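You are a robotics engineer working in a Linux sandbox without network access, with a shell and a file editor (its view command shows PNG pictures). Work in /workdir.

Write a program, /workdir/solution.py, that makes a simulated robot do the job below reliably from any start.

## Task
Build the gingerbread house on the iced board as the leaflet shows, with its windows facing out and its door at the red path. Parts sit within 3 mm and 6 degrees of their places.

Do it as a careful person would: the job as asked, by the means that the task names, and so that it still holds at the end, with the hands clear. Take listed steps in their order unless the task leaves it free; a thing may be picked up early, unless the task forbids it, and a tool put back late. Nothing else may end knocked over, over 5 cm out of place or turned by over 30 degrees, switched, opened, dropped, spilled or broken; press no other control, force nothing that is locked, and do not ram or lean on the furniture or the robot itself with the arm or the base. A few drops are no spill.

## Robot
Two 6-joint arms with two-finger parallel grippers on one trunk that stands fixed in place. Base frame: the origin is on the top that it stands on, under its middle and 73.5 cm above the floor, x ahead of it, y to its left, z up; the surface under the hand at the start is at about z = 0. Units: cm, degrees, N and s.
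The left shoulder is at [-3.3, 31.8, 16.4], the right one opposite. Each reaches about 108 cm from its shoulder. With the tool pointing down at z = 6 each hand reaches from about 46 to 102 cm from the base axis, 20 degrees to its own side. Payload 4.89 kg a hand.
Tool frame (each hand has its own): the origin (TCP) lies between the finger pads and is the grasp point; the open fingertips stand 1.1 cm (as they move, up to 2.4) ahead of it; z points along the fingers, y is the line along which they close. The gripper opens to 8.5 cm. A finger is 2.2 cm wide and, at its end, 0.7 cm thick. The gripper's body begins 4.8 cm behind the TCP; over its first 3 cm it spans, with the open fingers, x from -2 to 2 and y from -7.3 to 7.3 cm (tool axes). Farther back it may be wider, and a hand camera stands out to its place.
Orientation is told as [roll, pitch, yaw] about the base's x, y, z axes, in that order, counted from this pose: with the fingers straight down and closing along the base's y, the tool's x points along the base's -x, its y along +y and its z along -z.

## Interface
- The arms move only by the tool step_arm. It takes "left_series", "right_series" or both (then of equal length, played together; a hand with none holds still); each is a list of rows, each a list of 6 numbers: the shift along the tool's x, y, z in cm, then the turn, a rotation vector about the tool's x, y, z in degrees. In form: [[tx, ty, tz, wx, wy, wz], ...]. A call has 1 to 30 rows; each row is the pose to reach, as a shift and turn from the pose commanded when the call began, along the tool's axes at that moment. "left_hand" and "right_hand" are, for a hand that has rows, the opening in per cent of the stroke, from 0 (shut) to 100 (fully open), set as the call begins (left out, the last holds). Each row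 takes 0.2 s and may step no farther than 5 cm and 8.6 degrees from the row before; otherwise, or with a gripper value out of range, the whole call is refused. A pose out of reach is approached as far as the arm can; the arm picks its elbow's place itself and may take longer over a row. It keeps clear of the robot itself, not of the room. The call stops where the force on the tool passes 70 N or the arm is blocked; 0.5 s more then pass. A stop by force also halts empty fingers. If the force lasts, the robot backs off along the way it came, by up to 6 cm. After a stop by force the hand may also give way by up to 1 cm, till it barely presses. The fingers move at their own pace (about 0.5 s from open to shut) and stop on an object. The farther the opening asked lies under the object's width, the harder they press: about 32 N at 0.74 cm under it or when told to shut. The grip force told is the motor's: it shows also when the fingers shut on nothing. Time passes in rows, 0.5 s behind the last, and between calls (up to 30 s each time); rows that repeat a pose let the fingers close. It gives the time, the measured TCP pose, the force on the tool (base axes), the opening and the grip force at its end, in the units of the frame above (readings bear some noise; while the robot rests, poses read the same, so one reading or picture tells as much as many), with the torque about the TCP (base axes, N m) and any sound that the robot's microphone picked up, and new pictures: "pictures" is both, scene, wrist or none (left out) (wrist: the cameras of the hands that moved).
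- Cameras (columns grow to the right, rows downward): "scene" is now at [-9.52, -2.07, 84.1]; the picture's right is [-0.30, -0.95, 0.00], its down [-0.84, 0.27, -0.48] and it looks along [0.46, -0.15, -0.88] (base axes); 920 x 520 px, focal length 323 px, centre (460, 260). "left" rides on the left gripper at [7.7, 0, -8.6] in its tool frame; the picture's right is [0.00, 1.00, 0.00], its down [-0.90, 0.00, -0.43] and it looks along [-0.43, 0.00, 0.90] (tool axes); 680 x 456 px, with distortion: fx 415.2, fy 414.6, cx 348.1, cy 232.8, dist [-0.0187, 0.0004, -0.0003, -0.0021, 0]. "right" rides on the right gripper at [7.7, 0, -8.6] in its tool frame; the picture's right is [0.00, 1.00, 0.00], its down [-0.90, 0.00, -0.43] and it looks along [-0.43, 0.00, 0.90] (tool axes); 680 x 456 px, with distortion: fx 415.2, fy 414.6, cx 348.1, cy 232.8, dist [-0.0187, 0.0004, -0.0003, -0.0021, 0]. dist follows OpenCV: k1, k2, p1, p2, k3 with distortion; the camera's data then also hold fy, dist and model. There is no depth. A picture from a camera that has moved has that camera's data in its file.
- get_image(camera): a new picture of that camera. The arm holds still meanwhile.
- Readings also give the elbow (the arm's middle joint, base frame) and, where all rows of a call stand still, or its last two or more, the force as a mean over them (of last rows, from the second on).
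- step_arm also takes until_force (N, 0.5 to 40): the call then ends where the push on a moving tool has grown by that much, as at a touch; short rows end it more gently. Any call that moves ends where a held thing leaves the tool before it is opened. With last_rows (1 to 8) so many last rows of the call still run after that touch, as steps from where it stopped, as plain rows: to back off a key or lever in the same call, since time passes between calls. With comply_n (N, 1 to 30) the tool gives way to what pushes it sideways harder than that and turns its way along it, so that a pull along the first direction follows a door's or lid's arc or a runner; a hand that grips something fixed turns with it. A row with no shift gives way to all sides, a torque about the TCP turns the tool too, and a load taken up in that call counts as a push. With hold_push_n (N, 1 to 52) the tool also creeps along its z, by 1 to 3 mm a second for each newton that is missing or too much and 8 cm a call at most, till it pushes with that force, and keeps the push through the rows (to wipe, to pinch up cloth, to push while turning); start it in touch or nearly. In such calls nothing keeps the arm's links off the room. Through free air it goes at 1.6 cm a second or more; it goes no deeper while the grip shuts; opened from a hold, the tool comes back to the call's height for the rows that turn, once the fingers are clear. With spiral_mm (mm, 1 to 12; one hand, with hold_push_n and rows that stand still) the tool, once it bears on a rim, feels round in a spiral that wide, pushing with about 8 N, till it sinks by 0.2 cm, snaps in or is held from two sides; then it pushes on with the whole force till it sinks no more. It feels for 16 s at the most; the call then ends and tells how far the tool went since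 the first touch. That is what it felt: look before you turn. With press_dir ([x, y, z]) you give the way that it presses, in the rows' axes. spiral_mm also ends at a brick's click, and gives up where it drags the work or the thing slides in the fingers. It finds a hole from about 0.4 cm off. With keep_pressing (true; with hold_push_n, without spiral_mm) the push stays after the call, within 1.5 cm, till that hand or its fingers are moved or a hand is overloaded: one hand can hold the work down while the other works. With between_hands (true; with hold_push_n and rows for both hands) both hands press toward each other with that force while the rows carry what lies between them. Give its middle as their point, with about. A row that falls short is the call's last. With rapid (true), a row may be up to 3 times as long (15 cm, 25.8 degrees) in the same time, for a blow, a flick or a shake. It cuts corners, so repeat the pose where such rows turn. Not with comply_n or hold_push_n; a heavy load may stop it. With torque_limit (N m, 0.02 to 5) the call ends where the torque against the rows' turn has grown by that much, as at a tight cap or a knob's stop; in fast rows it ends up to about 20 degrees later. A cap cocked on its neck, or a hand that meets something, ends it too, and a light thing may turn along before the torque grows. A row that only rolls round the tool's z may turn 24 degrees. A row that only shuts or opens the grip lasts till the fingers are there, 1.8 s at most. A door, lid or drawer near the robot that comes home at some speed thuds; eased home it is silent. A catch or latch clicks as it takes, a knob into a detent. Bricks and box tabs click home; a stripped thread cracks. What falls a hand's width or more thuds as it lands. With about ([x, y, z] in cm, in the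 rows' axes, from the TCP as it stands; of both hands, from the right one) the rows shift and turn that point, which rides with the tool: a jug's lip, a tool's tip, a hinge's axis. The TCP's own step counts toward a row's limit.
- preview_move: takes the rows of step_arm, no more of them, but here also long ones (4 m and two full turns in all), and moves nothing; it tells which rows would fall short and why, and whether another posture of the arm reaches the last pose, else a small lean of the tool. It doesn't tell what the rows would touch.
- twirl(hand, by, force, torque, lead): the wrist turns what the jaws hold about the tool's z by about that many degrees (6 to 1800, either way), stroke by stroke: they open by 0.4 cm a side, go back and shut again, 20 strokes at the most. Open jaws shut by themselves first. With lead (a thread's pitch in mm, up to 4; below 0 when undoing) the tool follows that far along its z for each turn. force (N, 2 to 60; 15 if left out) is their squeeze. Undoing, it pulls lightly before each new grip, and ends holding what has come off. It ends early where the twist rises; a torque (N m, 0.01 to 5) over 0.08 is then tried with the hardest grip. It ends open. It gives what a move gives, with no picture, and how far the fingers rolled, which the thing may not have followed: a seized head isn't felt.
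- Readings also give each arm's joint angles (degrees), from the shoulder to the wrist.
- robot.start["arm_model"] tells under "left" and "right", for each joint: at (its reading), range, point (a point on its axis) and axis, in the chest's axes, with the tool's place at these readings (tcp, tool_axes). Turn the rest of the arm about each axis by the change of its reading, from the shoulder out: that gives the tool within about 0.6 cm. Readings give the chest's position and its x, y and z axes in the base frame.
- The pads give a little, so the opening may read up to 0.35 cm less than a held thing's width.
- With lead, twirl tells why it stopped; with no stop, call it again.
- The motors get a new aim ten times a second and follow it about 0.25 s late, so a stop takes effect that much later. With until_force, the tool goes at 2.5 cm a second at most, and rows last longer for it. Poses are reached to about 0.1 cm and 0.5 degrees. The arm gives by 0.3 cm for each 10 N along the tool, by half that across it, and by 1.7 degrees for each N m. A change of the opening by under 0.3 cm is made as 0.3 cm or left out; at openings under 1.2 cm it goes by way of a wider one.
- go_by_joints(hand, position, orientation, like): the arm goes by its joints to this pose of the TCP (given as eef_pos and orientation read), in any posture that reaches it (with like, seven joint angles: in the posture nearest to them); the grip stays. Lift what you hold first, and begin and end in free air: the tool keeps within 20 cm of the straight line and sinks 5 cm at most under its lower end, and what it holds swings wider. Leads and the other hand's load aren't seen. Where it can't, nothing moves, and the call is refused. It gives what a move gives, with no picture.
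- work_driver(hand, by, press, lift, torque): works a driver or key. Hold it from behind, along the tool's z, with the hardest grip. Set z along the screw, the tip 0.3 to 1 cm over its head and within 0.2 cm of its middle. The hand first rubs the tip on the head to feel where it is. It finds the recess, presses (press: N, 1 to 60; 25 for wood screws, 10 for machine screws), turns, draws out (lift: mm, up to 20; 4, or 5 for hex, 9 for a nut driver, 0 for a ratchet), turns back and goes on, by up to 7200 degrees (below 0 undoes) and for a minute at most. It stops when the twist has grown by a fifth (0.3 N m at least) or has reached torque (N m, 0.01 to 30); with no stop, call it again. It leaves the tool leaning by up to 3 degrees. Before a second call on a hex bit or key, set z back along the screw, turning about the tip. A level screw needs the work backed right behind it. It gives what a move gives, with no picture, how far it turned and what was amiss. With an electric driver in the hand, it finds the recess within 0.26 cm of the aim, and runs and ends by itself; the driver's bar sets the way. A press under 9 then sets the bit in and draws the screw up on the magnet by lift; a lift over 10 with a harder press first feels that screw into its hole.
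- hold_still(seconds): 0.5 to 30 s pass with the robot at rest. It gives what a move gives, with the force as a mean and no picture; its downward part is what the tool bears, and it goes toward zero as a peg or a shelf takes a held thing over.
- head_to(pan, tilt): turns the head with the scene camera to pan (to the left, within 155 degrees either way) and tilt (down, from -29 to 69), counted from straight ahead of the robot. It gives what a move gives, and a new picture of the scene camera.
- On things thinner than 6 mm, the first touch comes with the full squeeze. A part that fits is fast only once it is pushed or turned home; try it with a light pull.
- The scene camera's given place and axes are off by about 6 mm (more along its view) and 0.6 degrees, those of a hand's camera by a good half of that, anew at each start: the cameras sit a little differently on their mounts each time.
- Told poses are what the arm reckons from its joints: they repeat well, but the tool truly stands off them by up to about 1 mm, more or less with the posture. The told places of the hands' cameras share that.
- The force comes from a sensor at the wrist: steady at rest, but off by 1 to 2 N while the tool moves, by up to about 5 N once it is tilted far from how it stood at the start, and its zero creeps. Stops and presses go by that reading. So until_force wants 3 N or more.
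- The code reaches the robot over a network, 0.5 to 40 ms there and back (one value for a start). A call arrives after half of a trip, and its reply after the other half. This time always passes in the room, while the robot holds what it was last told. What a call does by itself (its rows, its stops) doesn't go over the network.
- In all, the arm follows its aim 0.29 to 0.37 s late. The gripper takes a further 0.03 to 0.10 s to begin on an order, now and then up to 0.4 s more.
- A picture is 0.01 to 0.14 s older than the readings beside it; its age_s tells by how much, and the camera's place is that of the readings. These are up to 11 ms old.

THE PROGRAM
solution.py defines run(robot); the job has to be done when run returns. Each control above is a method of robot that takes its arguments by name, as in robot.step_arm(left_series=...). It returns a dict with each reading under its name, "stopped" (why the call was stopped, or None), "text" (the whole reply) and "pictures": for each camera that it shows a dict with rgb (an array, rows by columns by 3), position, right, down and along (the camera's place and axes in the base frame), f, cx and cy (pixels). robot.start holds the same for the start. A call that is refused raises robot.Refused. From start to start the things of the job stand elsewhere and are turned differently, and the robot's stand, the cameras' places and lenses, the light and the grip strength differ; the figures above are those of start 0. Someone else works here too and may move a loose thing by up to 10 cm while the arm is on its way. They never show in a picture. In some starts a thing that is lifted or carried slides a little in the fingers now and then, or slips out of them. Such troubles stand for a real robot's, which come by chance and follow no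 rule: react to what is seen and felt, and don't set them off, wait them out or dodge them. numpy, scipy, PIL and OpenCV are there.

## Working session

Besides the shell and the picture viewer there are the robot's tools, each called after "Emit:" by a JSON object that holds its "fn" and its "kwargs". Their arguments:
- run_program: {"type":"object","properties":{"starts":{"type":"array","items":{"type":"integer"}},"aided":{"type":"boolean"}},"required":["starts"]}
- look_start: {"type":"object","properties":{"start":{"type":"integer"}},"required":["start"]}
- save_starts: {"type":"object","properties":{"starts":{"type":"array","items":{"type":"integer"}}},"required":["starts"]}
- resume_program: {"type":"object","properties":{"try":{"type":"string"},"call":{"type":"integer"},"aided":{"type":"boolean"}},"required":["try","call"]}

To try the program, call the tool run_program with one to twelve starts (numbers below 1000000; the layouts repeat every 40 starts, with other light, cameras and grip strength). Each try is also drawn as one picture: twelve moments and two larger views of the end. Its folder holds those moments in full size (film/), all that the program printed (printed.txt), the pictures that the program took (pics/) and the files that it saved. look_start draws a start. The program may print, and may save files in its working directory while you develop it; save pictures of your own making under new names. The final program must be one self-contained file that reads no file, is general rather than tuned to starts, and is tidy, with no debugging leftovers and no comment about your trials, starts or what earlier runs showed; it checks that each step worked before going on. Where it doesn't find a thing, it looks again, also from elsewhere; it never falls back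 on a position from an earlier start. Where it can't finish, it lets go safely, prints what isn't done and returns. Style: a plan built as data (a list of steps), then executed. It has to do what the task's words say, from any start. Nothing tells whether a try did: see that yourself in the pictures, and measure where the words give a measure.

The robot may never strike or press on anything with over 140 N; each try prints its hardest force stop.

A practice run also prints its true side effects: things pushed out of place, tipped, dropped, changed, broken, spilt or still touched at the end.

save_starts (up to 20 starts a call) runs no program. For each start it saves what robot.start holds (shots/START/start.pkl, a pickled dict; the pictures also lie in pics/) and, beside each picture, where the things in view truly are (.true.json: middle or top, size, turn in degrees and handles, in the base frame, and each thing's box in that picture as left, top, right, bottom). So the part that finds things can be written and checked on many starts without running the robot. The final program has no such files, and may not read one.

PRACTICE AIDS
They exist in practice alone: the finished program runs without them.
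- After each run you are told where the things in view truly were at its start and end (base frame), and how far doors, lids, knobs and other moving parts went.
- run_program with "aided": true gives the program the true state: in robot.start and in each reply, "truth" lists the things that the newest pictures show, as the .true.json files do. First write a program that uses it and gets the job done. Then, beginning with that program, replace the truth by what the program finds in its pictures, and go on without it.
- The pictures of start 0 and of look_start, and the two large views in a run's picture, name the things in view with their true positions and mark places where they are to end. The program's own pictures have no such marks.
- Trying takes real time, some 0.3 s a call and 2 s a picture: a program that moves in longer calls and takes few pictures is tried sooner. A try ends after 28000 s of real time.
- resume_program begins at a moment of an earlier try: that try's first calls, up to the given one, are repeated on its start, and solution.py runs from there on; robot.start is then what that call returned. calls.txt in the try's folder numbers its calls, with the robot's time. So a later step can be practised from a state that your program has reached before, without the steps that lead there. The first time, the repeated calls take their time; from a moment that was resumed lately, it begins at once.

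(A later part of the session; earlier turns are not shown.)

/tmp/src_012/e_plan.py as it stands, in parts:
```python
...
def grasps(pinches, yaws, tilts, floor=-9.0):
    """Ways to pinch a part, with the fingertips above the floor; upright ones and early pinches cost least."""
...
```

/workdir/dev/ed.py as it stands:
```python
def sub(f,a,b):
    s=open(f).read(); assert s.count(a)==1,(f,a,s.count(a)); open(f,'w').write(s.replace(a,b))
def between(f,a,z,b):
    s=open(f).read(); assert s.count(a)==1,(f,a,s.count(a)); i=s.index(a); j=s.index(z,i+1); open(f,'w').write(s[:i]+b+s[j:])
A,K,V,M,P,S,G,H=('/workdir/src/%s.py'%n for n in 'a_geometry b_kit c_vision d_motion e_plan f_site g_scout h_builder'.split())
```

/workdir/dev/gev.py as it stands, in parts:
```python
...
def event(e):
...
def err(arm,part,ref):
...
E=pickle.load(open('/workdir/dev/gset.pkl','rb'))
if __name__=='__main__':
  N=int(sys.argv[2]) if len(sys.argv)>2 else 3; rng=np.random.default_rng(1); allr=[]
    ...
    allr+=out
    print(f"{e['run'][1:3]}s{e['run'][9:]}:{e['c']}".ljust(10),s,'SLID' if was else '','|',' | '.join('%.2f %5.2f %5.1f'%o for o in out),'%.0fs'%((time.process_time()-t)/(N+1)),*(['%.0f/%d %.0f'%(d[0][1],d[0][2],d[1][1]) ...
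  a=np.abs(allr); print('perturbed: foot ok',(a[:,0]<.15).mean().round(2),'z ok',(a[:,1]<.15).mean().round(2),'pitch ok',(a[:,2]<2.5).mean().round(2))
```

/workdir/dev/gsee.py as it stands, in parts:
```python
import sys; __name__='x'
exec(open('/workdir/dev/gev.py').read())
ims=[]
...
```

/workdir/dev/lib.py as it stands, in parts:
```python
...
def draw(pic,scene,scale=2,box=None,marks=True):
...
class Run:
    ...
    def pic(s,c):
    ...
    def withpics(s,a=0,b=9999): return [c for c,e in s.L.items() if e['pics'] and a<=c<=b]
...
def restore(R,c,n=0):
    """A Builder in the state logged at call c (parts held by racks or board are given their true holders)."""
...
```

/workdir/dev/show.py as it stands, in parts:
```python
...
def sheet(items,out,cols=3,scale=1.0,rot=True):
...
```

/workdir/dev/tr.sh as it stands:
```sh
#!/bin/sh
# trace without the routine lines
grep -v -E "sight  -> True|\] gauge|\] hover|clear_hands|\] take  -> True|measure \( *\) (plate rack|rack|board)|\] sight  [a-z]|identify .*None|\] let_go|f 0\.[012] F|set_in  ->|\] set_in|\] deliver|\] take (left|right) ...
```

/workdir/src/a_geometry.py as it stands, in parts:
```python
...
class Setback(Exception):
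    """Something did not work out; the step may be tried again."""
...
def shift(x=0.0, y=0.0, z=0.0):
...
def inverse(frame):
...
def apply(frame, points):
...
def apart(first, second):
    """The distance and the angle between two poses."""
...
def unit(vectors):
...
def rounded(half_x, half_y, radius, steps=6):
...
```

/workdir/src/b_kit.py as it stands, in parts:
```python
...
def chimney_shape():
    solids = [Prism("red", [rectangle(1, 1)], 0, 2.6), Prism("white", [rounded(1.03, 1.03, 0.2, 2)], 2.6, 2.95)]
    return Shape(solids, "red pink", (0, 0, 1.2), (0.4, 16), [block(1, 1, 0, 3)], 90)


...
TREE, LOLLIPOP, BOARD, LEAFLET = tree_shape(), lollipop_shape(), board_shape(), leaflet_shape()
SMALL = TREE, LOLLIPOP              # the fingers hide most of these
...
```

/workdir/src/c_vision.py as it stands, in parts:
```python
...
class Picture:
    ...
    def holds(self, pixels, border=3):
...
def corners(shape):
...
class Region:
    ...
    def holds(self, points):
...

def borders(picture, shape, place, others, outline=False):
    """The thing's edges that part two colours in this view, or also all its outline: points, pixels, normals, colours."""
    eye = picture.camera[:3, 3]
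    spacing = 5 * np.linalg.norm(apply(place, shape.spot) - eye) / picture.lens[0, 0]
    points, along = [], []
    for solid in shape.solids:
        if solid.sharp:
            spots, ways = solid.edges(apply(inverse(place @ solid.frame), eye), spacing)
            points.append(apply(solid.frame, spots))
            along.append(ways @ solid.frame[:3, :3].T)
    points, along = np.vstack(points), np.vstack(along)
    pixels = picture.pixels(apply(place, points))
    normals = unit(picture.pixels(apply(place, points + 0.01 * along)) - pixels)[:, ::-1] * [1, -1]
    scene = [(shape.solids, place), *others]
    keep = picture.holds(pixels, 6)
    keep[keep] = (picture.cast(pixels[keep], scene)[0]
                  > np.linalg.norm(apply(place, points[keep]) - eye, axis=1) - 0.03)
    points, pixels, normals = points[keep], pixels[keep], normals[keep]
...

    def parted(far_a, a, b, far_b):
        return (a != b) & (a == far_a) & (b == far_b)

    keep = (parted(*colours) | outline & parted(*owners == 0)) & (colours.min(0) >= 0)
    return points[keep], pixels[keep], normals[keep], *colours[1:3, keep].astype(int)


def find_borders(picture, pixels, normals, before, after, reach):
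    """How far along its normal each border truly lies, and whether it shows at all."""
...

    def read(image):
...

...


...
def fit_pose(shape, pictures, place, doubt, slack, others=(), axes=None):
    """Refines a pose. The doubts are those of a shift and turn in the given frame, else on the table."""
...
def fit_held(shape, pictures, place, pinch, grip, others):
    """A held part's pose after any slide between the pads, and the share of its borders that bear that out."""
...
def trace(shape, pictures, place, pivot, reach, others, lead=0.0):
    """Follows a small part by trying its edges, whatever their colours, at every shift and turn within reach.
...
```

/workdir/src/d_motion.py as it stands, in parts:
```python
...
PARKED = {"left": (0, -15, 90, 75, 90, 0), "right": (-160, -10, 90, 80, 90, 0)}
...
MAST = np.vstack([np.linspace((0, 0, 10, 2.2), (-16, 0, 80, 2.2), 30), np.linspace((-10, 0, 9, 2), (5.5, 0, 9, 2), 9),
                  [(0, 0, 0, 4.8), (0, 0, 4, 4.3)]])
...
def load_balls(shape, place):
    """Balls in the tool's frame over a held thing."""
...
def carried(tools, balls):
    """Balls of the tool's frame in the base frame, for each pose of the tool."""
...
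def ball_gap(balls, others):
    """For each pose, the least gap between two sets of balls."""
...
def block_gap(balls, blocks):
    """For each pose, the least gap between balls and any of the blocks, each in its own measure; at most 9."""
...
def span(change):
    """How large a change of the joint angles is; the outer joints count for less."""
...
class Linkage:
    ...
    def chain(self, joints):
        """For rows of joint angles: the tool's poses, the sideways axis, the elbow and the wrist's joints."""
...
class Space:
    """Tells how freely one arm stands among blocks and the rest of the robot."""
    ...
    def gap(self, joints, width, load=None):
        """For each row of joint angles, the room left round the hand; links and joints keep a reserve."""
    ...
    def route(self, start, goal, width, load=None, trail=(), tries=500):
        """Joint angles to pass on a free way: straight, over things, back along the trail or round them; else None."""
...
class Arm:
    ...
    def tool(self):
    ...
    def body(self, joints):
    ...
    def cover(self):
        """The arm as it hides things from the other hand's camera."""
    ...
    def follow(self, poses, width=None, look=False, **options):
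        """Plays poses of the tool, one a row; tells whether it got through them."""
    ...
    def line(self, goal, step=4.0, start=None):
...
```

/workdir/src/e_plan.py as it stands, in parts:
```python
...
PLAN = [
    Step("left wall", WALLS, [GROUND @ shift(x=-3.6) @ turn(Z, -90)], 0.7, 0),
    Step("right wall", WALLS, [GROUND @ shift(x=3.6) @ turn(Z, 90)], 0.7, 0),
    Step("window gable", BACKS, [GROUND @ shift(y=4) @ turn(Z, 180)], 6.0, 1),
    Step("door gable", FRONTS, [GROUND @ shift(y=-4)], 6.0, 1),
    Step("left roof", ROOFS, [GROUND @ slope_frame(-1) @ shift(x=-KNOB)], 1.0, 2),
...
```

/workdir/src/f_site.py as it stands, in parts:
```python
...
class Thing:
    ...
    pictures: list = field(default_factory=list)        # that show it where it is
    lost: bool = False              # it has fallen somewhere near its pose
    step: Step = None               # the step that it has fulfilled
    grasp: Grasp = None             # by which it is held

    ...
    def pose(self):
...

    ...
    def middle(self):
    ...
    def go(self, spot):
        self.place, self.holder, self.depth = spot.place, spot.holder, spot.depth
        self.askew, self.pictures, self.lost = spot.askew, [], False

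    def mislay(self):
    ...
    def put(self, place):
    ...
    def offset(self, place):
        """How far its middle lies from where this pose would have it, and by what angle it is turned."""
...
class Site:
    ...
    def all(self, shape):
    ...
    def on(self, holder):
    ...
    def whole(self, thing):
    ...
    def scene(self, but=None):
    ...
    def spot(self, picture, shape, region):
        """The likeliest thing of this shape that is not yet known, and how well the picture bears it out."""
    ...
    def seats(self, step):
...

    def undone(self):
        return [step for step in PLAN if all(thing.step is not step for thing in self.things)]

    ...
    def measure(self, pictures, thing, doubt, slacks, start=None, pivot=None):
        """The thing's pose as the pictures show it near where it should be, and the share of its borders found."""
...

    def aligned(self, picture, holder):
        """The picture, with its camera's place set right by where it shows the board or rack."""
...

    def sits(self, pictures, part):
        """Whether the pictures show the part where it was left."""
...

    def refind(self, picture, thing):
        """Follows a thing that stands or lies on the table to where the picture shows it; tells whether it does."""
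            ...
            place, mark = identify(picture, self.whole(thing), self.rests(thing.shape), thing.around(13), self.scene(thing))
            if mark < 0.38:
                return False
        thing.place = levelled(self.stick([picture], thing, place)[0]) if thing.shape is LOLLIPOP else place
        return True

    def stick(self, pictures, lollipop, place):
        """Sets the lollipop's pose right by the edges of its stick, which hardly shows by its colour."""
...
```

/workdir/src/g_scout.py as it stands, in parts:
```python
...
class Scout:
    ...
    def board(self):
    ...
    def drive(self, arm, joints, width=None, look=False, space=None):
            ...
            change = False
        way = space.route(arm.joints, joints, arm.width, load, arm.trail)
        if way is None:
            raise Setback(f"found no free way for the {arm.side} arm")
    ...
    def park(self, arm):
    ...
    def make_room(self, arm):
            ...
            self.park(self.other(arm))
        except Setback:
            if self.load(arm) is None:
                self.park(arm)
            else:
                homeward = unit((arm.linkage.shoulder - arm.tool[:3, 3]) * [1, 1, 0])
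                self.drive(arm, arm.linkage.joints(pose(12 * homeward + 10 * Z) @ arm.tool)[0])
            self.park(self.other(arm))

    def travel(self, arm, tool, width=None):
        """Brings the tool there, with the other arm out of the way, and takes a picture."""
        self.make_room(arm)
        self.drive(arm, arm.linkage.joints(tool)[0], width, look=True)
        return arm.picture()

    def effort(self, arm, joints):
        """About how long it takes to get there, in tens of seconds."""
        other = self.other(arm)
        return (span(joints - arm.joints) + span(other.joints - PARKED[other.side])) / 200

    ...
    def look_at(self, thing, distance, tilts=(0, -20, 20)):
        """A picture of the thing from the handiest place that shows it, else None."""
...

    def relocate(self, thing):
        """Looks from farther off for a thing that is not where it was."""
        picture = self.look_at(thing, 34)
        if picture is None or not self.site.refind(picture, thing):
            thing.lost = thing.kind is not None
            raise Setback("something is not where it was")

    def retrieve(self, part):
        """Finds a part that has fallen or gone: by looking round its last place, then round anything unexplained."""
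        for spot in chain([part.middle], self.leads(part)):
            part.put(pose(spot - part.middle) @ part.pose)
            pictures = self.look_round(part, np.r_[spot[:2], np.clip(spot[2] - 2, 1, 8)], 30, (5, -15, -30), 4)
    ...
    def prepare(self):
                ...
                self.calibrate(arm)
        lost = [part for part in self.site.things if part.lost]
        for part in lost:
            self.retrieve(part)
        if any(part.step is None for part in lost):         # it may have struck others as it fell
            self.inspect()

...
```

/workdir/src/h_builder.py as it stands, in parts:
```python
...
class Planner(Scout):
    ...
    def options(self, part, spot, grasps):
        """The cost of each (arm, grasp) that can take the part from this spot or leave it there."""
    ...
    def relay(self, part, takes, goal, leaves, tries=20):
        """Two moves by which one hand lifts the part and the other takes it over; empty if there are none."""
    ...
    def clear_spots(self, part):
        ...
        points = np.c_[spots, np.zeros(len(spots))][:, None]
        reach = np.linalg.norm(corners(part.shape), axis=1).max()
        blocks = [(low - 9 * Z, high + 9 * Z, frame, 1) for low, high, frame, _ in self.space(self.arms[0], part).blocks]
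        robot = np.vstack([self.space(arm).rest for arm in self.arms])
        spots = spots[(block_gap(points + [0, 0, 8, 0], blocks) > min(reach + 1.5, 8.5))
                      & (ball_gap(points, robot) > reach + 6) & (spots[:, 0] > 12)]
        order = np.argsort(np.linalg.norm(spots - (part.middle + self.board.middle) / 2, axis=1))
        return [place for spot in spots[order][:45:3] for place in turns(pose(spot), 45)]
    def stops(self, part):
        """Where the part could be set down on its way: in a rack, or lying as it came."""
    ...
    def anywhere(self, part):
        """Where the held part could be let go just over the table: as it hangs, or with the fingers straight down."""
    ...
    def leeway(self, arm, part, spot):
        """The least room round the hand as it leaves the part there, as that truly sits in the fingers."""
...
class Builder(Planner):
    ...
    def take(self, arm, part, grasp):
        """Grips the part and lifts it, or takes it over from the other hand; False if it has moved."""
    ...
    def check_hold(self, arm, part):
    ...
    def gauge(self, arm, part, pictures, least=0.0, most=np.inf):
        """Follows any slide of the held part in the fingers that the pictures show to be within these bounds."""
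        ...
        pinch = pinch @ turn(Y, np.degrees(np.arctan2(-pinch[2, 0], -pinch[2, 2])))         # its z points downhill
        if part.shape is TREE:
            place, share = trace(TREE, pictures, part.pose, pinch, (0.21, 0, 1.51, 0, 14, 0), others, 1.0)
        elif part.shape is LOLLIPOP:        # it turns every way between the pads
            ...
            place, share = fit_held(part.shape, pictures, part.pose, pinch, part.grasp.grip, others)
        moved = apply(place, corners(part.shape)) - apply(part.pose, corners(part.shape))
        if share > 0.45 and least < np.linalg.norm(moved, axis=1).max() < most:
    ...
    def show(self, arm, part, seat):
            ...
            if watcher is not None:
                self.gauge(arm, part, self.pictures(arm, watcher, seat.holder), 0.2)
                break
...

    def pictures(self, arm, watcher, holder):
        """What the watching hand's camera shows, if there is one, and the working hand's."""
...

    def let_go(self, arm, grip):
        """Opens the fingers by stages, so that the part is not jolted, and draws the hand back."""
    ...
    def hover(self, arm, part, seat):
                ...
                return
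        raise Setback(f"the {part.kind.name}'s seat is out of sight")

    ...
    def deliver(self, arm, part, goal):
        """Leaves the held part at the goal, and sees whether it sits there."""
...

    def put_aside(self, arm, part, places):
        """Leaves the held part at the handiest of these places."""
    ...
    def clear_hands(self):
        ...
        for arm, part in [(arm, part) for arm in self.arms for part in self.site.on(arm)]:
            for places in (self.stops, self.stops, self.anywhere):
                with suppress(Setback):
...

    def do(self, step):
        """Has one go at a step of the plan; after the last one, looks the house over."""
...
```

View /tmp/a.png

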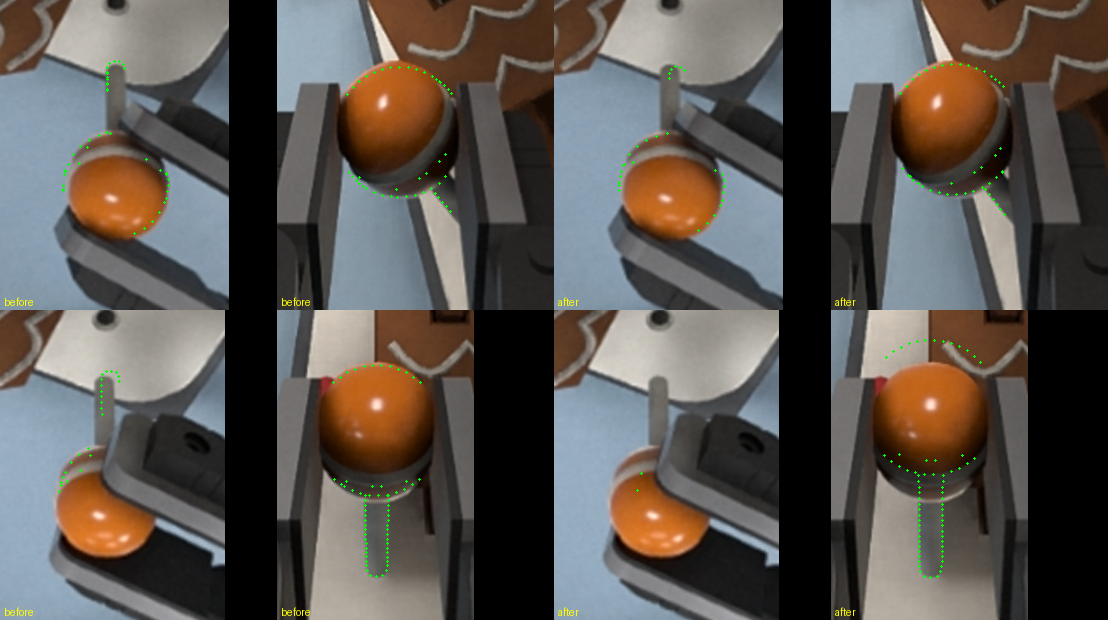

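```bash
cd /workdir && cat > dev/ng1.py <<'E'
s=open('/workdir/src/c_vision.py').read()
s=s[s.index('def borders('):s.index('def find_borders(')].replace("keep = (parted(*colours) | outline & parted(*owners == 0)) & (colours.min(0) >= 0)","keep = parted(*colours) & (colours.min(0) >= 0) | outline & parted(*owners == 0)")
exec(s)
E
(python dev/gev.py lolli 2 > /tmp/g0.txt 2>&1 &); NG=ng1.py python dev/gev.py lolli 2 > /tmp/g1.txt 2>&1; sleep 5; paste -d'\n' /tmp/g0.txt /tmp/g1.txt | sed -e 's/true-dr.*true-g/g/' | cut -c1-120
```

```text
Still running in the background as job /tmp/bash_jobs.1000/ece4c54d3f0b (pid 12019).
```

```bash
cd /workdir && python - <<'E'
exec(open('/workdir/dev/ed.py').read())
sub(K,"rounded(1.03, 1.03, 0.2, 2)","rounded(1.06, 1.06, 0.2, 2)")
sub(S,"""    lost: bool = False              # it has fallen somewhere near its pose
""","""    lost: bool = False              # it is somewhere near its pose
    faint: bool = False             # it is there, though pictures from close by hardly show it
""")
sub(S,"self.askew, self.pictures, self.lost = spot.askew, [], False","self.askew, self.pictures, self.lost, self.faint = spot.askew, [], False, False")
sub(S,"""            if mark < 0.38:
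                return False
""","""            if mark < 0.38:
                return thing.faint and share > 0.12
""")
between(G,"    def relocate(self, thing):","    def retrieve(",'''    def relocate(self, thing):
        """Looks from farther off for a thing that is not seen where it was."""
        before, thing.lost, thing.faint = thing.pose, True, False
        for distance in (34, 44, 26):
            picture = self.look_at(thing, distance)
            if picture is not None and self.site.refind(picture, thing):
                thing.lost, thing.faint = False, thing.offset(before)[0] < 0.5
                return
        raise Setback("something is not where it was")

''')
sub(G,"""        lost = [part for part in self.site.things if part.lost]
        for part in lost:
            self.retrieve(part)
        if any(part.step is None for part in lost):         # it may have struck others as it fell
""","""        lost = [thing for thing in self.site.things if thing.lost]
        for thing in lost:
            (self.retrieve if thing.kind else self.relocate)(thing)
        if any(thing.step is None for thing in lost):       # it may have struck others as it fell
""")
sub(H,"""        raise Setback(f"the {part.kind.name}'s seat is out of sight")""","""        seat.holder.lost = True
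        raise Setback(f"the {part.kind.name}'s seat is out of sight")""")
between(G,"        except Setback:\n            if self.load(arm) is None:","    def travel(",'''        except Setback:
            (self.step_aside if self.load(arm) else self.park)(arm)
            self.park(self.other(arm))

    def step_aside(self, arm):
        """Takes the held part to the nearest place that leaves the other arm a way home."""
        other, part = self.other(arm), self.load(arm)
        load, homeward = load_balls(part.shape, part.place), unit((arm.linkage.shoulder - arm.tool[:3, 3]) * [1, 1, 0])
        places = arm.linkage.joints([pose(way * homeward + up * Z) @ arm.tool @ shift(z=-back)
                                     for way, up, back in product((0, 10, 20, 30), (0, 8, 16), (0, 8, 16))])
        places = places[self.space(arm, part, parked=False).gap(places, arm.width, load) > 2]
        for joints in places[np.argsort(span(places - arm.joints))]:
            space = self.space(other, part)
            space.rest = np.vstack([MAST, arm.body(joints) + [0, 0, 0, 1.3], *carried(arm.linkage.chain(joints)[0], load)])
            if space.route(other.joints, np.array(PARKED[other.side], float), other.width, tries=30):
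                return self.drive(arm, joints)

''')
sub(G,"""        way = space.route(arm.joints, joints, arm.width, load, arm.trail)
        if way is None:""","""        way = space.route(arm.joints, joints, arm.width, load, arm.trail)
        if way is None or Space(arm.linkage, [], space.rest).gap(joints, arm.width, load)[0] < -0.5:""")
sub(H,"for places in (self.stops, self.stops, self.anywhere):","for places in (self.stops, self.stops, self.site.next_seats, self.anywhere):")
sub(S,"""    def undone(self):""","""    def next_seats(self, part):
        return [seat for step in self.undone()[:1] if step.kind is part.kind for seat in self.seats(step)]

    def undone(self):""")
E
cat > /tmp/t33b.py <<'E'
exec(open('/workdir/dev/lib.py').read())
R=Run('038_start33')
b=restore(R,207); L,Rt=b.arms; part=b.load(L); part.grasp=part.kind.grasps[0]
print('seat leeway',[b.leeway(L,part,s) for s in b.site.seats(PLAN[3])],[b.leeway(L,part,s) for s in b.stops(part)])
print([g.place[:3,3] for g in part.kind.grasps if apart(inverse(g.place),part.place)[1]<5], inverse(part.place))
def drive(arm,j,*a,**k):
    print('drive',arm.side,j,arm.linkage.chain(j)[0][0,:3,3], b.space(arm,part,False).route(arm.joints,j,arm.width,load_balls(part.shape,part.place)) is not None); return 1
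b.drive=drive; t=time.process_time(); b.step_aside(L); print(time.process_time()-t)
seat=b.site.seats(PLAN[3])[0]; tools=[seat.pose@inverse(part.place)@shift(z=-k) for k in (0,2.5,5,7.5)]; J=L.linkage.joints(tools); print(J); print(b.space(L,part).gap(J,2.6), Space(L.linkage,[],b.space(L).rest).gap(J,2.6))
E
python /tmp/t33b.py
```

```text
seat leeway [np.float64(-0.7945529191859482)] [np.float64(-0.822510323076919)]
[array([-0.675,  0.   ,  7.969]), array([-0.675,  0.   ,  8.769]), array([-0.675,  0.   ,  9.569])] [[ 0.865  0.     0.501 -4.408]
 [-0.    -1.    -0.     0.   ]
 [ 0.501  0.    -0.865  6.682]
 [ 0.     0.     0.     1.   ]]
drive left [ 37.886   9.871  99.582  67.679  72.381 -71.565] [21.954  3.327 21.343] True
7.92776857
[[ 41.268  24.882 113.875 159.171  67.438 134.096]
 [ 40.215  21.381 114.756 156.138  67.074 133.024]
 [ 39.124  17.919 115.396 152.876  66.705 131.908]
 [ 37.994  14.516 115.788 149.402  66.331 130.745]]
[-0.795  1.091  3.496  5.975] [8. 8. 8. 8.]
```

```bash
cat /tmp/bash_jobs.1000/ece4c54d3f0b/stdout
```

```text
21s1:266   0.02  0.10   0.9 g [ 0.01 -0.07  0.  ] 2 SLID | 0.01 -0.00   0.1 | 0.01  2.10  -0.0 9s
21s1:266   0.03  0.10   0.9 g [ 0.01 -0.05  0.01] 2 SLID | 0.01 -0.00   0.1 | 0.01  2.10   0.0 9s
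22s0:319   0.20  0.04   2.7 g [-0.05 -0.02 -0.03] -1  | 0.18  0.04   2.4 | 0.18  0.05   2.5 8s
22s0:319   0.20  0.04   2.7 g [-0.06 -0.02 -0.03] -1  | 0.19  0.04   2.6 | 0.18  0.04   2.6 7s
22s3:266   0.03 -0.01   0.9 g [-0.04 -0.06  0.  ] 0  | 0.03 -0.01   1.1 | 0.03 -0.00   0.9 7s
22s3:266   0.03  0.01   0.7 g [-0.03 -0.04 -0.01] 0  | 0.03  0.01   0.7 | 0.04  0.01   0.4 8s
22s3:344   0.07  0.01   3.1 g [ 0.07 -0.08  0.08] -1  | 0.09  0.02   3.0 | 0.09  0.02   3.1 11s
22s3:344   0.08  0.01   3.2 g [ 0.07 -0.07  0.08] -2  | 0.08  0.01   3.2 | 0.09  0.02   3.1 10s
22s6:311   0.12  0.07   0.8 g [0.09 0.1  0.05] 0  | 0.09  0.08   0.4 | 0.10  0.07   0.7 7s
22s6:311   0.09  0.08   0.5 g [0.08 0.08 0.05] 1  | 0.09  0.08   0.7 | 0.09  0.07   0.7 7s
22s6:393   0.19  0.06  -2.0 g [ 0.02 -0.15  0.02] -2  | 0.17  0.05  -1.7 | 0.18  0.05  -1.8 7s
22s6:393   0.19  0.06  -2.3 g [ 0.02 -0.13  0.02] -2  | 0.20  0.06  -2.2 | 0.19  0.05  -1.8 7s
22s8:330   0.50 -0.07  -7.4 g [0.07 0.13 0.11] -0 SLID | 0.01  0.01  -0.6 | 0.00  0.01  -0.3 9s
22s8:330   0.50 -0.07  -7.4 g [0.08 0.13 0.11] -0 SLID | 0.00  0.00  -0.3 | 0.01  0.00  -0.3 7s
34s13:287  0.09 -0.00  -2.4 g [-0.01  0.14  0.02] -1  | 0.08 -0.02  -2.3 | 0.09 -0.00  -2.5 9s
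34s13:287  0.09 -0.00  -2.2 g [-0.01  0.13  0.02] -1  | 0.08 -0.01  -2.3 | 0.09 -0.01  -2.3 7s
34s6:315   0.08 -0.01  -1.2 g [ 0.   -0.03  0.02] -0  | 0.07 -0.02  -0.9 | 0.06  0.27   1.4 8s
34s6:315   0.08 -0.01  -1.4 g [-0.   -0.02  0.02] -0  | 0.08 -0.02  -1.2 | 0.07 -0.01  -1.2 8s
34s7:343   0.30  0.06  -0.9 g [ 0.08 -0.04 -0.03] -1 SLID | 0.02  0.00  -0.3 | 0.02  0.00  -0.3 7s
34s7:343   0.30  0.06  -1.1 g [ 0.08 -0.03 -0.03] -1 SLID | 0.01 -0.00   0.1 | 0.01  0.00  -0.0 9s
34s7:438   0.27  0.10  -4.1 g [-0.02 -0.01 -0.03] 0 SLID | 0.01 -0.00   0.1 | 0.00  0.01  -0.3 7s
34s7:438   0.29  0.12  -4.6 g [-0.02 -0.01 -0.04] -0 SLID | 0.02 -0.01   0.2 | 0.03 -0.01   0.5 8s
35s22:299  0.01 -0.06   0.9 g [-0.08  0.03  0.03] -1  | 0.01 -0.06   1.0 | 0.05 -0.06   0.5 8s
35s22:299  0.02 -0.06   0.7 g [-0.08  0.05  0.03] -1  | 0.01 -0.06   1.0 | 0.05 -0.06   0.5 5s
37s43:293  0.06  0.01  -1.4 g [ 0.02  0.08 -0.03] -0  | 0.06  0.01  -1.2 | 0.06  0.02  -1.4 6s
37s43:293  0.05  0.02  -1.6 g [ 0.01  0.11 -0.04] -1  | 0.05  0.02  -1.4 | 0.05  0.02  -1.6 8s
37s47:449  0.09 -0.01  -0.4 g [ 0.12 -0.01  0.01] 0  | 0.14  0.01  -3.1 | 0.13  0.01  -0.3 10s
37s47:449  0.12  0.01  -1.0 g [ 0.11 -0.03 -0.01] -0  | 0.13  0.01  -2.9 | 0.12  0.01  -0.9 9s
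37s49:316  0.02 -0.01  -0.2 g [ 0.01 -0.07  0.04] 0  | 0.02 -0.01  -0.2 | 0.03 -0.02   0.3 7s
37s49:316  0.01 -0.01  -0.2 g [ 0.03 -0.06  0.04] 0  | 0.01 -0.01  -0.3 | 0.01  0.00  -0.4 9s
37s55:345  0.13  0.13   1.9 g [-0.07  0.08 -0.09] 1  | 0.10  0.07   3.0 | 1.07  1.78   0.1 7s
37s55:345  0.13  0.13   2.3 g [-0.06  0.08 -0.09] 0  | 0.11  0.08   2.9 | 1.97  1.80  -0.6 6s
37s58:339  0.06  0.01  -0.9 g [-0.02  0.01  0.01] -0  | 0.06  0.01  -1.2 | 0.08  0.02  -1.4 6s
37s58:339  0.08  0.01  -1.2 g [-0.01  0.01  0.01] -0  | 0.08  0.01  -1.2 | 0.08  0.02  -1.4 6s
37s71:272  0.10 -0.03   0.0 g [-0.   -0.07  0.06] -0  | 0.11 -0.02  -0.4 | 0.10 -0.02   0.0 7s
37s71:272  0.11 -0.01  -0.2 g [-0.01 -0.06  0.05] -1  | 0.10 -0.01  -0.2 | 0.10 -0.02   0.0 7s
37s72:316  0.10 -0.07   0.2 g [-0.09  0.1   0.03] 0  | 0.10 -0.06   0.1 | 0.10 -0.07   0.3 10s
37s72:316  0.11 -0.07   0.3 g [-0.1   0.1   0.03] 0  | 0.10 -0.06   0.1 | 0.10 -0.07   0.3 8s
38s12:258  0.24  0.08  -3.5 g [-0.01  0.1  -0.02] -3  | 0.45  0.08  -6.8 | 0.67  0.65 -10.2 4s
38s12:258  0.45  0.08  -6.0 g [-0.03  0.17 -0.01] -6  | 0.45  0.09  -6.8 | 1.66  0.95   5.1 7s
38s12:315  0.47  0.69  -5.1 g [-0.02  0.2  -0.67] -4  | 0.64  0.04  -8.3 | 0.30  0.44   1.4 4s
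38s12:315  0.18  0.33  -0.0 g [ 0.02 -0.21 -0.32] 1  | 0.64  0.00  -8.5 | 0.18  0.32  -0.0 7s
38s12:427  0.02  0.00  -0.4 g [0.   0.07 0.05] -1  | 0.02  0.01  -0.5 | 0.02  0.01  -0.7 7s
38s12:427  0.02  0.03  -1.2 g [-0.01  0.1   0.03] -1  | 0.02  0.03  -1.0 | 0.02  0.01  -0.7 7s
38s24:270  0.07  0.01  -0.9 g [ 0.06  0.06 -0.02] -0  | 0.07  0.01  -0.9 | 0.07  0.02  -0.9 6s
38s24:270  0.07  0.01  -0.9 g [ 0.06  0.06 -0.02] -0  | 0.07  0.01  -0.9 | 0.07  0.02  -0.9 5s
38s28:414  0.15  0.04  -0.9 g [-0.09  0.07 -0.05] -1  | 0.15 -0.04  -2.9 | 0.72  1.36   0.2 4s
38s28:414  0.38  0.09  -2.0 g [ 0.02  0.24 -0.1 ] -2  | 0.28  0.08  -1.6 | 0.96  0.20 -11.7 3s
38s30:283  0.14  0.00  -1.7 g [ 0.01  0.06 -0.  ] -1  | 0.12 -0.01  -1.3 | 0.12 -0.00  -1.3 8s
38s30:283  0.14  0.00  -1.7 g [ 0.01  0.06 -0.  ] -1  | 0.14  0.01  -1.7 | 0.14 -0.00  -1.4 7s

38s34:291  0.25  0.04   3.1 g [-0.07  0.13 -0.06] -1 SLID | 0.06 -0.03  -0.6 | 0.06 -0.01  -0.5 5s

38s39:377  0.07 -0.02  -0.3 g [-0.03  0.    0.06] 1  | 0.07 -0.01  -0.3 | 0.07 -0.00  -0.3 7s

perturbed: foot ok 0.8 z ok 0.91 pitch ok 0.81
```

```bash
cd /workdir && cat > /tmp/h12.py <<'E'
exec(open('/workdir/dev/lib.py').read())
ims=[]
for run in ('038_start12','038_start28','038_start39'):
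  R=Run(run)
  for c in R.withpics():
    e=R.L[c]
    if e['stack'] and e['stack'][-1]=='hover' and any('lolli' in t[0] and t[2] in('left','right') for t in e['things']):
        b=restore(R,c); p=R.pic(c); seat=b.site.seats(PLAN[-1])[0]; s0=seat.pose[:3,3]; B0=b.board.pose
        b.site.refind(p,b.board); s1=seat.pose[:3,3]
        pl,fit=fit_pose(BOARD,[p],B0,(0.4,0.4,0.06,.2,.2,3),0.25,[x for t in b.site.things if t is not b.board for x in [(t.shape.solids,t.pose)]])
        print(run,c,s0,s1,(pl@seat.place)[:3,3],fit.count,round(fit.share,2),fit.doubt)
        ims.append((f'{run[9:]} {c}',draw(p,[(b.site.whole(b.board),b.board.pose)],0.9)))
sheet(ims[:4],'/tmp/a.png',2,1,False)
E
python /tmp/h12.py
```

```text
038_start12 256 [ 35.464 -25.18    5.63 ] [ 35.541 -25.173   5.683] [ 35.487 -25.081   5.609] 78 0.97 [0.012 0.023 0.023 0.165 0.162 0.098]
038_start12 313 [ 35.479 -25.077   5.637] [ 35.359 -25.022   5.745] [ 35.528 -25.055   5.66 ] 50 1.0 [0.018 0.091 0.044 0.165 0.19  0.222]
038_start12 426 [ 35.437 -25.06    5.599] [ 35.517 -25.106   5.663] [ 35.491 -25.029   5.618] 186 0.96 [0.008 0.036 0.014 0.102 0.098 0.068]
038_start28 413 [ 27.883 -20.107   5.701] [ 27.88  -20.101   5.765] [ 27.882 -20.235   5.703] 54 0.89 [0.038 0.064 0.054 0.153 0.189 0.33 ]
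038_start39 376 [ 34.561 -42.934   5.689] [ 34.638 -42.846   5.702] [ 34.604 -42.898   5.72 ] 145 0.92 [0.018 0.072 0.022 0.091 0.123 0.218]
```

View /tmp/a.png

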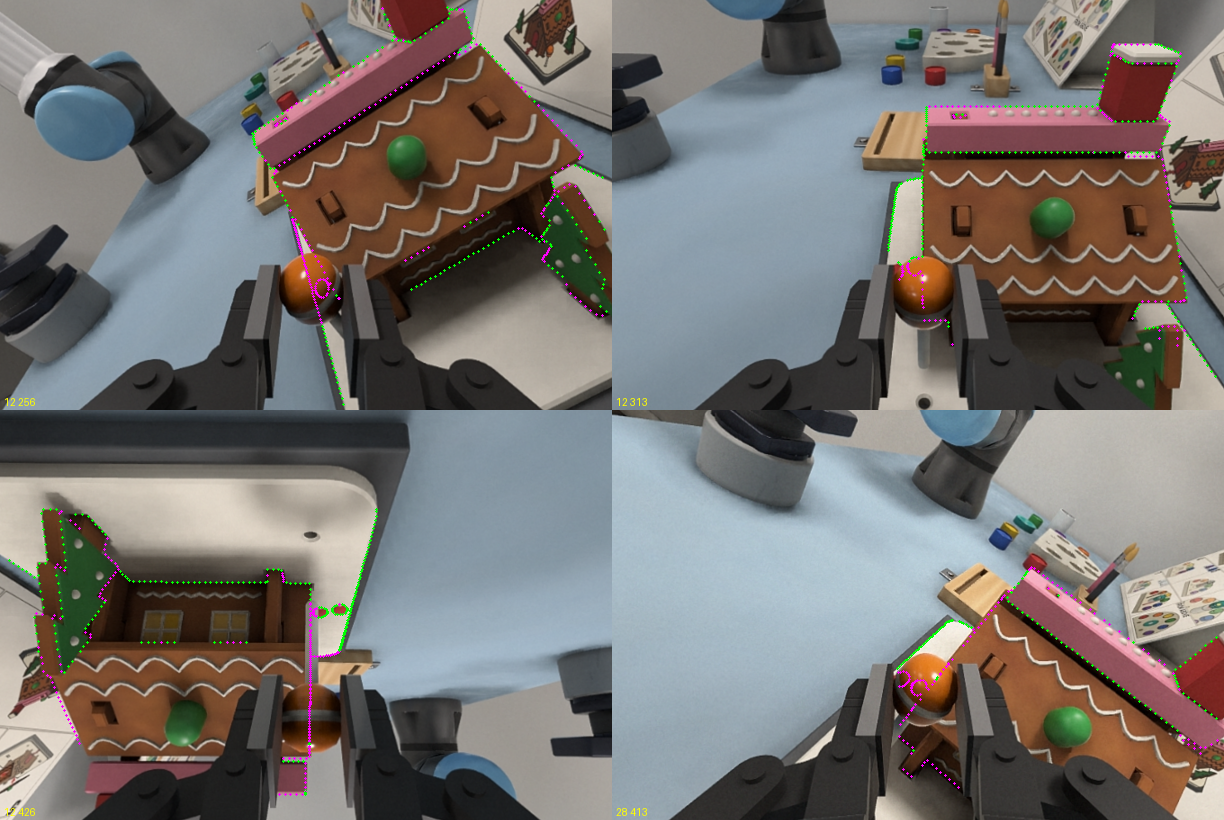

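```bash
cd /workdir && cat > dev/h12.py <<'E'
import sys; which=sys.argv[1]; step=int(sys.argv[2])
exec(open('/workdir/dev/gev.py').read().split("if __name__")[0])
rows=[]
for e in [e for e in E if which in e['name'] and e['true'] and int(e['run'][:3])>=34][::step]:
    b,arm,part,pics=event(e); ref=part.pose; R=Run.__new__(Run); R.L=e['L']; raw=R.pic(e['c']); raw.cover=pics[0].cover
    cs=corners(part.shape); m=lambda T:apply(T,(cs.min(0)+cs.max(0))/2); tl=lambda T:np.degrees(np.arccos(min(1,abs(T[2,2]))))
    d=apply(pics[0].camera@inverse(raw.camera),part.middle)-part.middle; s=f"{e['run'][1:3]}s{e['run'][9:]}:{e['c']}".ljust(10)+' shift %s'%d.round(2); r=[]
    for P in (pics,[raw,pics[1]]):
        part.put(ref); b.gauge(arm,part,P); sh=trace(part.shape,P,part.pose,part.pose,(0,0,0,0,0,0),b.site.scene(part))[1]
        r+=[sh,np.linalg.norm(e['true']['centre']-m(part.pose)),abs(e['true']['tilt']-tl(part.pose)),err(arm,part,ref)[0]]
    rows.append(r); print(s,'| %.2f %.2f %.0f %.2f | %.2f %.2f %.0f %.2f'%tuple(r),flush=True)
print(np.mean(rows,0))
E
(python dev/h12.py tree 2 > /tmp/g0.txt 2>&1 &); python dev/h12.py lolli 1; sleep 20; cat /tmp/g0.txt
```

```text
34s13:287  shift [0.08 0.02 0.02] | 0.80 0.14 1 0.09 | 0.79 0.14 1 0.09
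34s6:315   shift [0.02 0.01 0.12] | 0.78 0.04 0 0.08 | 0.74 0.06 0 0.05
34s7:343   shift [0.04 0.02 0.05] | 0.68 0.09 1 0.30 | 0.68 0.10 1 0.32
34s7:438   shift [-0.07  0.06  0.07] | 0.79 0.04 0 0.27 | 0.80 0.04 0 0.24
35s22:299  shift [ 0.11  0.01 -0.05] | 0.68 0.09 1 0.01 | 0.70 0.05 0 0.14
37s43:293  shift [-0.03 -0.1  -0.04] | 0.73 0.09 0 0.06 | 0.73 0.06 0 0.09
37s47:449  shift [ 0.02  0.   -0.01] | 0.71 0.12 0 0.10 | 0.71 0.13 0 0.10
37s49:316  shift [-0.1  -0.1   0.08] | 0.78 0.07 0 0.01 | 0.77 0.12 0 0.06
37s55:345  shift [-0.   -0.14 -0.03] | 0.70 0.12 1 0.13 | 0.70 0.09 1 0.24
37s58:339  shift [-0.01  0.17  0.2 ] | 0.81 0.03 0 0.06 | 0.81 0.14 0 0.06
37s71:272  shift [ 0.03 -0.11 -0.08] | 0.77 0.09 1 0.10 | 0.76 0.10 0 0.14
37s72:316  shift [ 0.08 -0.06 -0.  ] | 0.72 0.14 0 0.10 | 0.73 0.06 0 0.11
38s12:258  shift [ 0.02 -0.06  0.01] | 0.63 0.11 3 0.24 | 0.63 0.05 3 0.18
38s12:315  shift [-0.16  0.1   0.1 ] | 0.65 0.70 4 0.47 | 0.68 0.01 0 0.01
38s12:427  shift [ 0.01 -0.04  0.01] | 0.81 0.09 1 0.02 | 0.81 0.07 1 0.03
38s24:270  shift [-0.02  0.02  0.  ] | 0.83 0.08 0 0.07 | 0.81 0.08 0 0.07
38s28:414  shift [ 0.03 -0.03  0.13] | 0.56 0.13 1 0.14 | 0.59 0.15 2 0.28
38s30:283  shift [ 0.   -0.02  0.04] | 0.73 0.06 1 0.12 | 0.73 0.03 1 0.16
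38s34:291  shift [-0.03 -0.16 -0.1 ] | 0.79 0.16 0 0.25 | 0.75 0.08 1 0.43
38s39:377  shift [0.03 0.02 0.02] | 0.75 0.07 1 0.07 | 0.76 0.06 1 0.08
[0.735 0.123 0.886 0.134 0.734 0.081 0.779 0.144]
34s13:234  shift [-0.11  0.03  0.01] | 0.66 0.08 1 0.18 | 0.70 0.18 1 0.27
34s6:259   shift [-0.08  0.02  0.11] | 0.63 0.08 0 0.08 | 0.60 0.07 0 0.06
34s7:236   shift [-0.03  0.11 -0.03] | 0.57 0.05 0 0.07 | 0.58 0.07 0 0.07
34s9:227   shift [ 0.02  0.02 -0.08] | 0.68 0.07 1 0.11 | 0.68 0.07 1 0.10
35s22:260  shift [-0.05  0.02 -0.02] | 0.69 0.12 0 0.09 | 0.67 0.13 1 0.06
37s43:208  shift [ 0.   -0.07  0.11] | 0.49 0.06 1 0.10 | 0.52 0.06 0 0.05
37s47:359  shift [-0.02 -0.1   0.04] | 0.60 0.12 0 0.08 | 0.61 0.08 1 0.14
37s49:228  shift [ 0.03 -0.18  0.13] | 0.57 0.14 0 0.06 | 0.57 0.09 0 0.05
37s55:226  shift [0.07 0.06 0.06] | 0.53 0.07 0 0.09 | 0.51 0.04 0 0.10
37s55:301  shift [ 0.09 -0.14 -0.  ] | 0.61 0.06 0 0.10 | 0.63 0.03 1 0.03
37s58:261  shift [-0.06  0.12  0.18] | 0.62 0.05 1 0.23 | 0.57 0.11 1 0.13
37s71:241  shift [-0.05 -0.09 -0.11] | 0.68 0.05 2 0.18 | 0.69 0.07 1 0.11
37s72:259  shift [ 0.07 -0.04  0.03] | 0.60 0.04 1 0.13 | 0.61 0.07 0 0.11
37s79:246  shift [ 0.06 -0.05 -0.08] | 0.68 0.14 1 0.01 | 0.67 0.12 1 0.05
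38s12:238  shift [-0.   -0.12 -0.01] | 0.58 0.12 1 0.01 | 0.56 0.10 0 0.06
38s24:232  shift [-0.    0.03  0.04] | 0.72 0.12 1 0.39 | 0.71 0.07 0 0.24
38s28:389  shift [ 0.13 -0.02  0.1 ] | 0.64 0.11 0 0.14 | 0.63 0.07 0 0.05
38s30:227  shift [ 0.01 -0.07  0.  ] | 0.53 0.07 1 0.13 | 0.53 0.05 1 0.09
38s34:253  shift [ 0.12 -0.09  0.02] | 0.80 0.13 1 0.23 | 0.74 0.13 1 0.02
38s39:338  shift [-0.01 -0.08  0.02] | 0.69 0.07 3 0.29 | 0.71 0.09 3 0.25
[0.629 0.089 0.806 0.135 0.624 0.085 0.674 0.101]
```

```bash
cd /workdir && python - <<'E'
exec(open('/workdir/dev/ed.py').read())
between(S,"    def aligned(self, picture, holder):","    def sits(",'''    def seen(self, picture, holder):
        """Where the picture shows the board or rack, which is known to be about in its place."""
        place, share = self.measure([picture], holder, (0.15, 0.15, 0.12, 0.15, 0.15, 0.3), (0.3,))
        return place if share > 0.42 else holder.pose

    def aligned(self, picture, holder):
        """The picture, with its camera's place set right by where it shows the board or rack."""
        aligned = copy(picture)
        aligned.camera = holder.pose @ inverse(self.seen(picture, holder)) @ picture.camera
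        return aligned

''')
between(H,"    def pictures(self, arm, watcher, holder):","    def let_go(",'''    def pictures(self, arm, watcher, seat):
        """What the watching hand's camera shows, if there is one, and the working hand's."""
        if watcher is None:
            return [arm.picture()]
        picture = watcher.picture()
        picture.cover = picture.cover + arm.cover()
        if seat.shape in SMALL and seat.holder is self.board:       # there the working hand sees little of the board
            self.board.place = self.site.seen(picture, self.board)
        return [self.site.aligned(picture, seat.holder), arm.picture()]

''')
s=open(H).read().replace("self.pictures(arm, watcher, seat.holder)","self.pictures(arm, watcher, seat)"); open(H,'w').write(s)
between(H,"        if part.shape is TREE:\n            place, share = trace","        moved = apply(place",'''        if part.shape in SMALL:
            place, share = trace(part.shape, pictures, part.pose, pinch, (0.21, 0, 1.51, 0, 14, 0), others, 1.0)
        else:
            place, share = fit_held(part.shape, pictures, part.pose, pinch, part.grasp.grip, others)
        if part.shape is LOLLIPOP:          # it turns every way between the pads
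            (place, share), least = self.site.stick(pictures, part, place), 0
''')
sub(H,"reach = np.linalg.norm(corners(part.shape), axis=1).max()\n        blocks","reach = min(np.linalg.norm(corners(part.shape), axis=1).max(), 7)\n        blocks")
between(H,"        spots = spots[(block_gap(points + [0, 0, 8, 0], blocks)","        order = np.argsort(",'''        room = np.minimum(block_gap(points + [0, 0, 8, 0], blocks) - 1.5, ball_gap(points, robot) - 6) * (spots[:, 0] > 12)
        spots = spots[room > min(reach, room.max() - 0.5)]
''')
between(H,"    def put_aside(self, arm, part, places):","    def do(self, step):",'''    def put_aside(self, places, arm, part):
        """Leaves the held part at the handiest of the places that this function names."""
        places = [place for place in places(part) if self.leeway(arm, part, place) > 0.3]
        if places:
            self.deliver(arm, part, min(places[:24], key=lambda place: part.offset(place.pose)[1]))

    def pass_on(self, arm, part):
        """Hands the held part to the other arm, which leaves it in its seat or at a stop."""
        takes = {(arm, replace(part.grasp, place=inverse(part.place))): 0}
        for goal in self.site.next_seats(part) + self.stops(part)[:24:5]:
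            moves = self.relay(part, takes, goal, self.options(part, goal, part.kind.grasps))
            if moves:
                return self.perform(moves)

    def clear_hands(self):
        """Puts back what the hands hold, by the best way that works; what has slipped out counts as lost."""
        to_stop, to_seat, to_table = (partial(self.put_aside, places)
                                      for places in (self.stops, self.site.next_seats, self.anywhere))
        for part in [part for arm in self.arms for part in self.site.on(arm)]:
            for way in (to_stop, to_stop, to_seat, self.pass_on, to_table):
                with suppress(Setback):
                    if part.holder in self.arms and part.holder.holds(part.grasp.grip):
                        way(part.holder, part)
            if part.holder in self.arms:
                arm = part.holder
                if arm.holds(part.grasp.grip):
                    raise Setback(f"found no place to put the {part.kind.name} down")
                part.mislay()
                arm.follow(arm.line(shift(z=8) @ arm.tool, 1.0))

    def perform(self, moves):
        """Makes the moves; a grasp that goes wrong costs more from then on."""
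        for move in moves:
            self.failures[move.arm, move.grasp] += 1
            taken = move.part.holder is move.arm or self.take(move.arm, move.part, move.grasp)
            if taken and move is moves[-1]:
                self.deliver(move.arm, move.part, move.goal)
            elif taken:
                self.travel(move.arm, move.goal.pose @ inverse(move.part.place))
                self.check_hold(move.arm, move.part)
            self.failures[move.arm, move.grasp] -= 1
            if not taken:
                return

''')
E
cat > /tmp/t33c.py <<'E'
exec(open('/workdir/dev/lib.py').read())
R=Run('038_start33')
b=restore(R,209); L,Rt=b.arms; part=b.load(L); part.grasp=part.kind.grasps[0]
for t,st in zip([t for t in b.site.on(b.board)],PLAN): t.step=[s for s in PLAN if s.kind is t.kind and all(o.step is not s for o in b.site.things)][0]
print([s.name for s in b.site.undone()][:2])
b.perform=lambda moves: print([(m.arm.side,m.goal.middle,round(m.cost,1)) for m in moves])
t=time.process_time(); b.pass_on(L,part); print(time.process_time()-t)
P=b.anywhere(part); print(len(P),np.sort([b.leeway(L,part,p) for p in P])[::-1][:5],{tuple(p.middle.round()[:2]) for p in P})
E
python /tmp/t33c.py; dev/tr.sh 038_start39 210 | grep "choose\|SETBACK\|NOTED roof\|lay_down" | cut -c1-330 | sed -n 8,40p
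```

```text
['door gable', 'left roof']
[('left', array([ 14., -12.,   8.]), np.float64(2.2)), ('right', array([ 36.707, -19.621,   7.421]), 0)]
1.999862748
16 [6.221 5.846 5.442 3.13  3.046] {(np.float64(18.0), np.float64(8.0))}
[140 426s] choose left roof -> (Move(1.67 right roof <27.98,-55.59,-0.03 h-10.6 t0.2> grasp1.64<-0.31,-0.35,3.40 h-90.0 t15.0> to roof<40.62,-31.19,8.10 h88.8 t40.0>)) 
[149 448s] SETBACK in hover the right arm was stopped on its way
[157 478s] NOTED roof <40.31,-51.45,0.56 h-95.1 t0.3> askew True depth 0.0 (array([-0.01, 0.05, 1.64]), 85.0, 0)
[163 507s] choose left roof -> (Move(3.06 right roof <11.58,-55.74,0.00 h-162.2 t0.0> grasp1.64<-0.31,0.67,3.42 h-90.0 t30.0> to roof<40.62,-31.17,8.08 h88.7 t40.0>)) cpu152.6
[173 559s] SETBACK in hover the right arm was stopped on its way
[180 586s] NOTED roof <6.47,-64.45,-0.02 h174.8 t1.4> askew True depth 0.0 (array([0.05, 0.05, 0.02]), 175.0, 0)
[186 617s] choose left roof -> (Move(1.99 right roof <6.47,-64.45,-0.02 h174.8 t1.4> grasp1.64<-0.31,0.35,3.40 h-90.0 t15.0> to roof<40.60,-31.18,8.10 h88.9 t40.1>)) cpu1.0
[207 675s] NOTED roof <40.61,-31.21,8.07 h88.9 t40.0> left roof (array([-0.03, -0. , -0.01]), 89.0, 40)
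[207 675s] SETBACK in choose found no way to reach the roof
[218 748s] NOTED roof <40.29,-51.39,0.01 h85.2 t1.2> askew True depth 0.0 (array([ 0.02, 0.01, -0.01]), 85.0, 0)
[224 775s] choose right roof -> (Move(6.82 right roof <40.29,-51.39,0.01 h85.2 t1.2> grasp1.64<-0.31,0.00,3.20 h135.0 t0.0> to roof<40.48,-37.94,8.09 h-91.2 t40.0>)) cpu2.8
[261 856s] NOTED roof <40.45,-37.98,8.13 h-90.9 t40.0> right roof (array([ 0.07, 0.09, -0.08]), -91.0, 40)
[261 856s] choose ridge wafer -> (Move(2.74 left wafer <15.96,-28.06,-0.03 h133.3 t0.1> grasp2.2<0.00,0.00,2.70 h-90.0 t0.0> to wafer<40.50,-34.62,10.98 h88.8 t0.4>)) 
[284 918s] choose chimney -> (Move(2.11 right chimney <29.17,-65.48,0.01 h19.2 t0.0> grasp2.0<0.00,0.00,3.30 h180.0 t0.0> to chimney<44.58,-34.59,12.44 h-91.2 t0.4>)) 
[305 970s] choose left tree -> (Move(0.54 right tree <48.49,-53.56,0.42 h-89.9 t0.1> grasp0.6<0.00,0.00,5.95 h180.0 t0.0> to tree<36.23,-25.40,1.41 h-91.1 t0.1>)) 
[325 1018s] choose right tree -> (Move(0.70 right tree <48.54,-60.37,0.40 h-89.9 t0.2> grasp0.6<0.00,0.00,5.95 h-0.0 t0.0> to tree<43.43,-43.63,1.39 h-91.0 t0.0>)) 
[364 1108s] choose lollipop -> (Move(1.32 right lollipop <40.14,-56.05,1.10 h11.9 t84.6> grasp2.2<0.00,1.55,0.90 h90.0 t45.0> to lollipop<34.56,-42.93,5.69 h163.7 t0.0>)) 
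[368 1122s] choose lollipop -> (Move(1.63 right lollipop <38.57,-56.11,1.11 h112.9 t85.2> grasp2.2<0.00,1.70,0.72 h90.0 t55.0> to lollipop<34.56,-42.93,5.69 h163.7 t0.0>)) 
```

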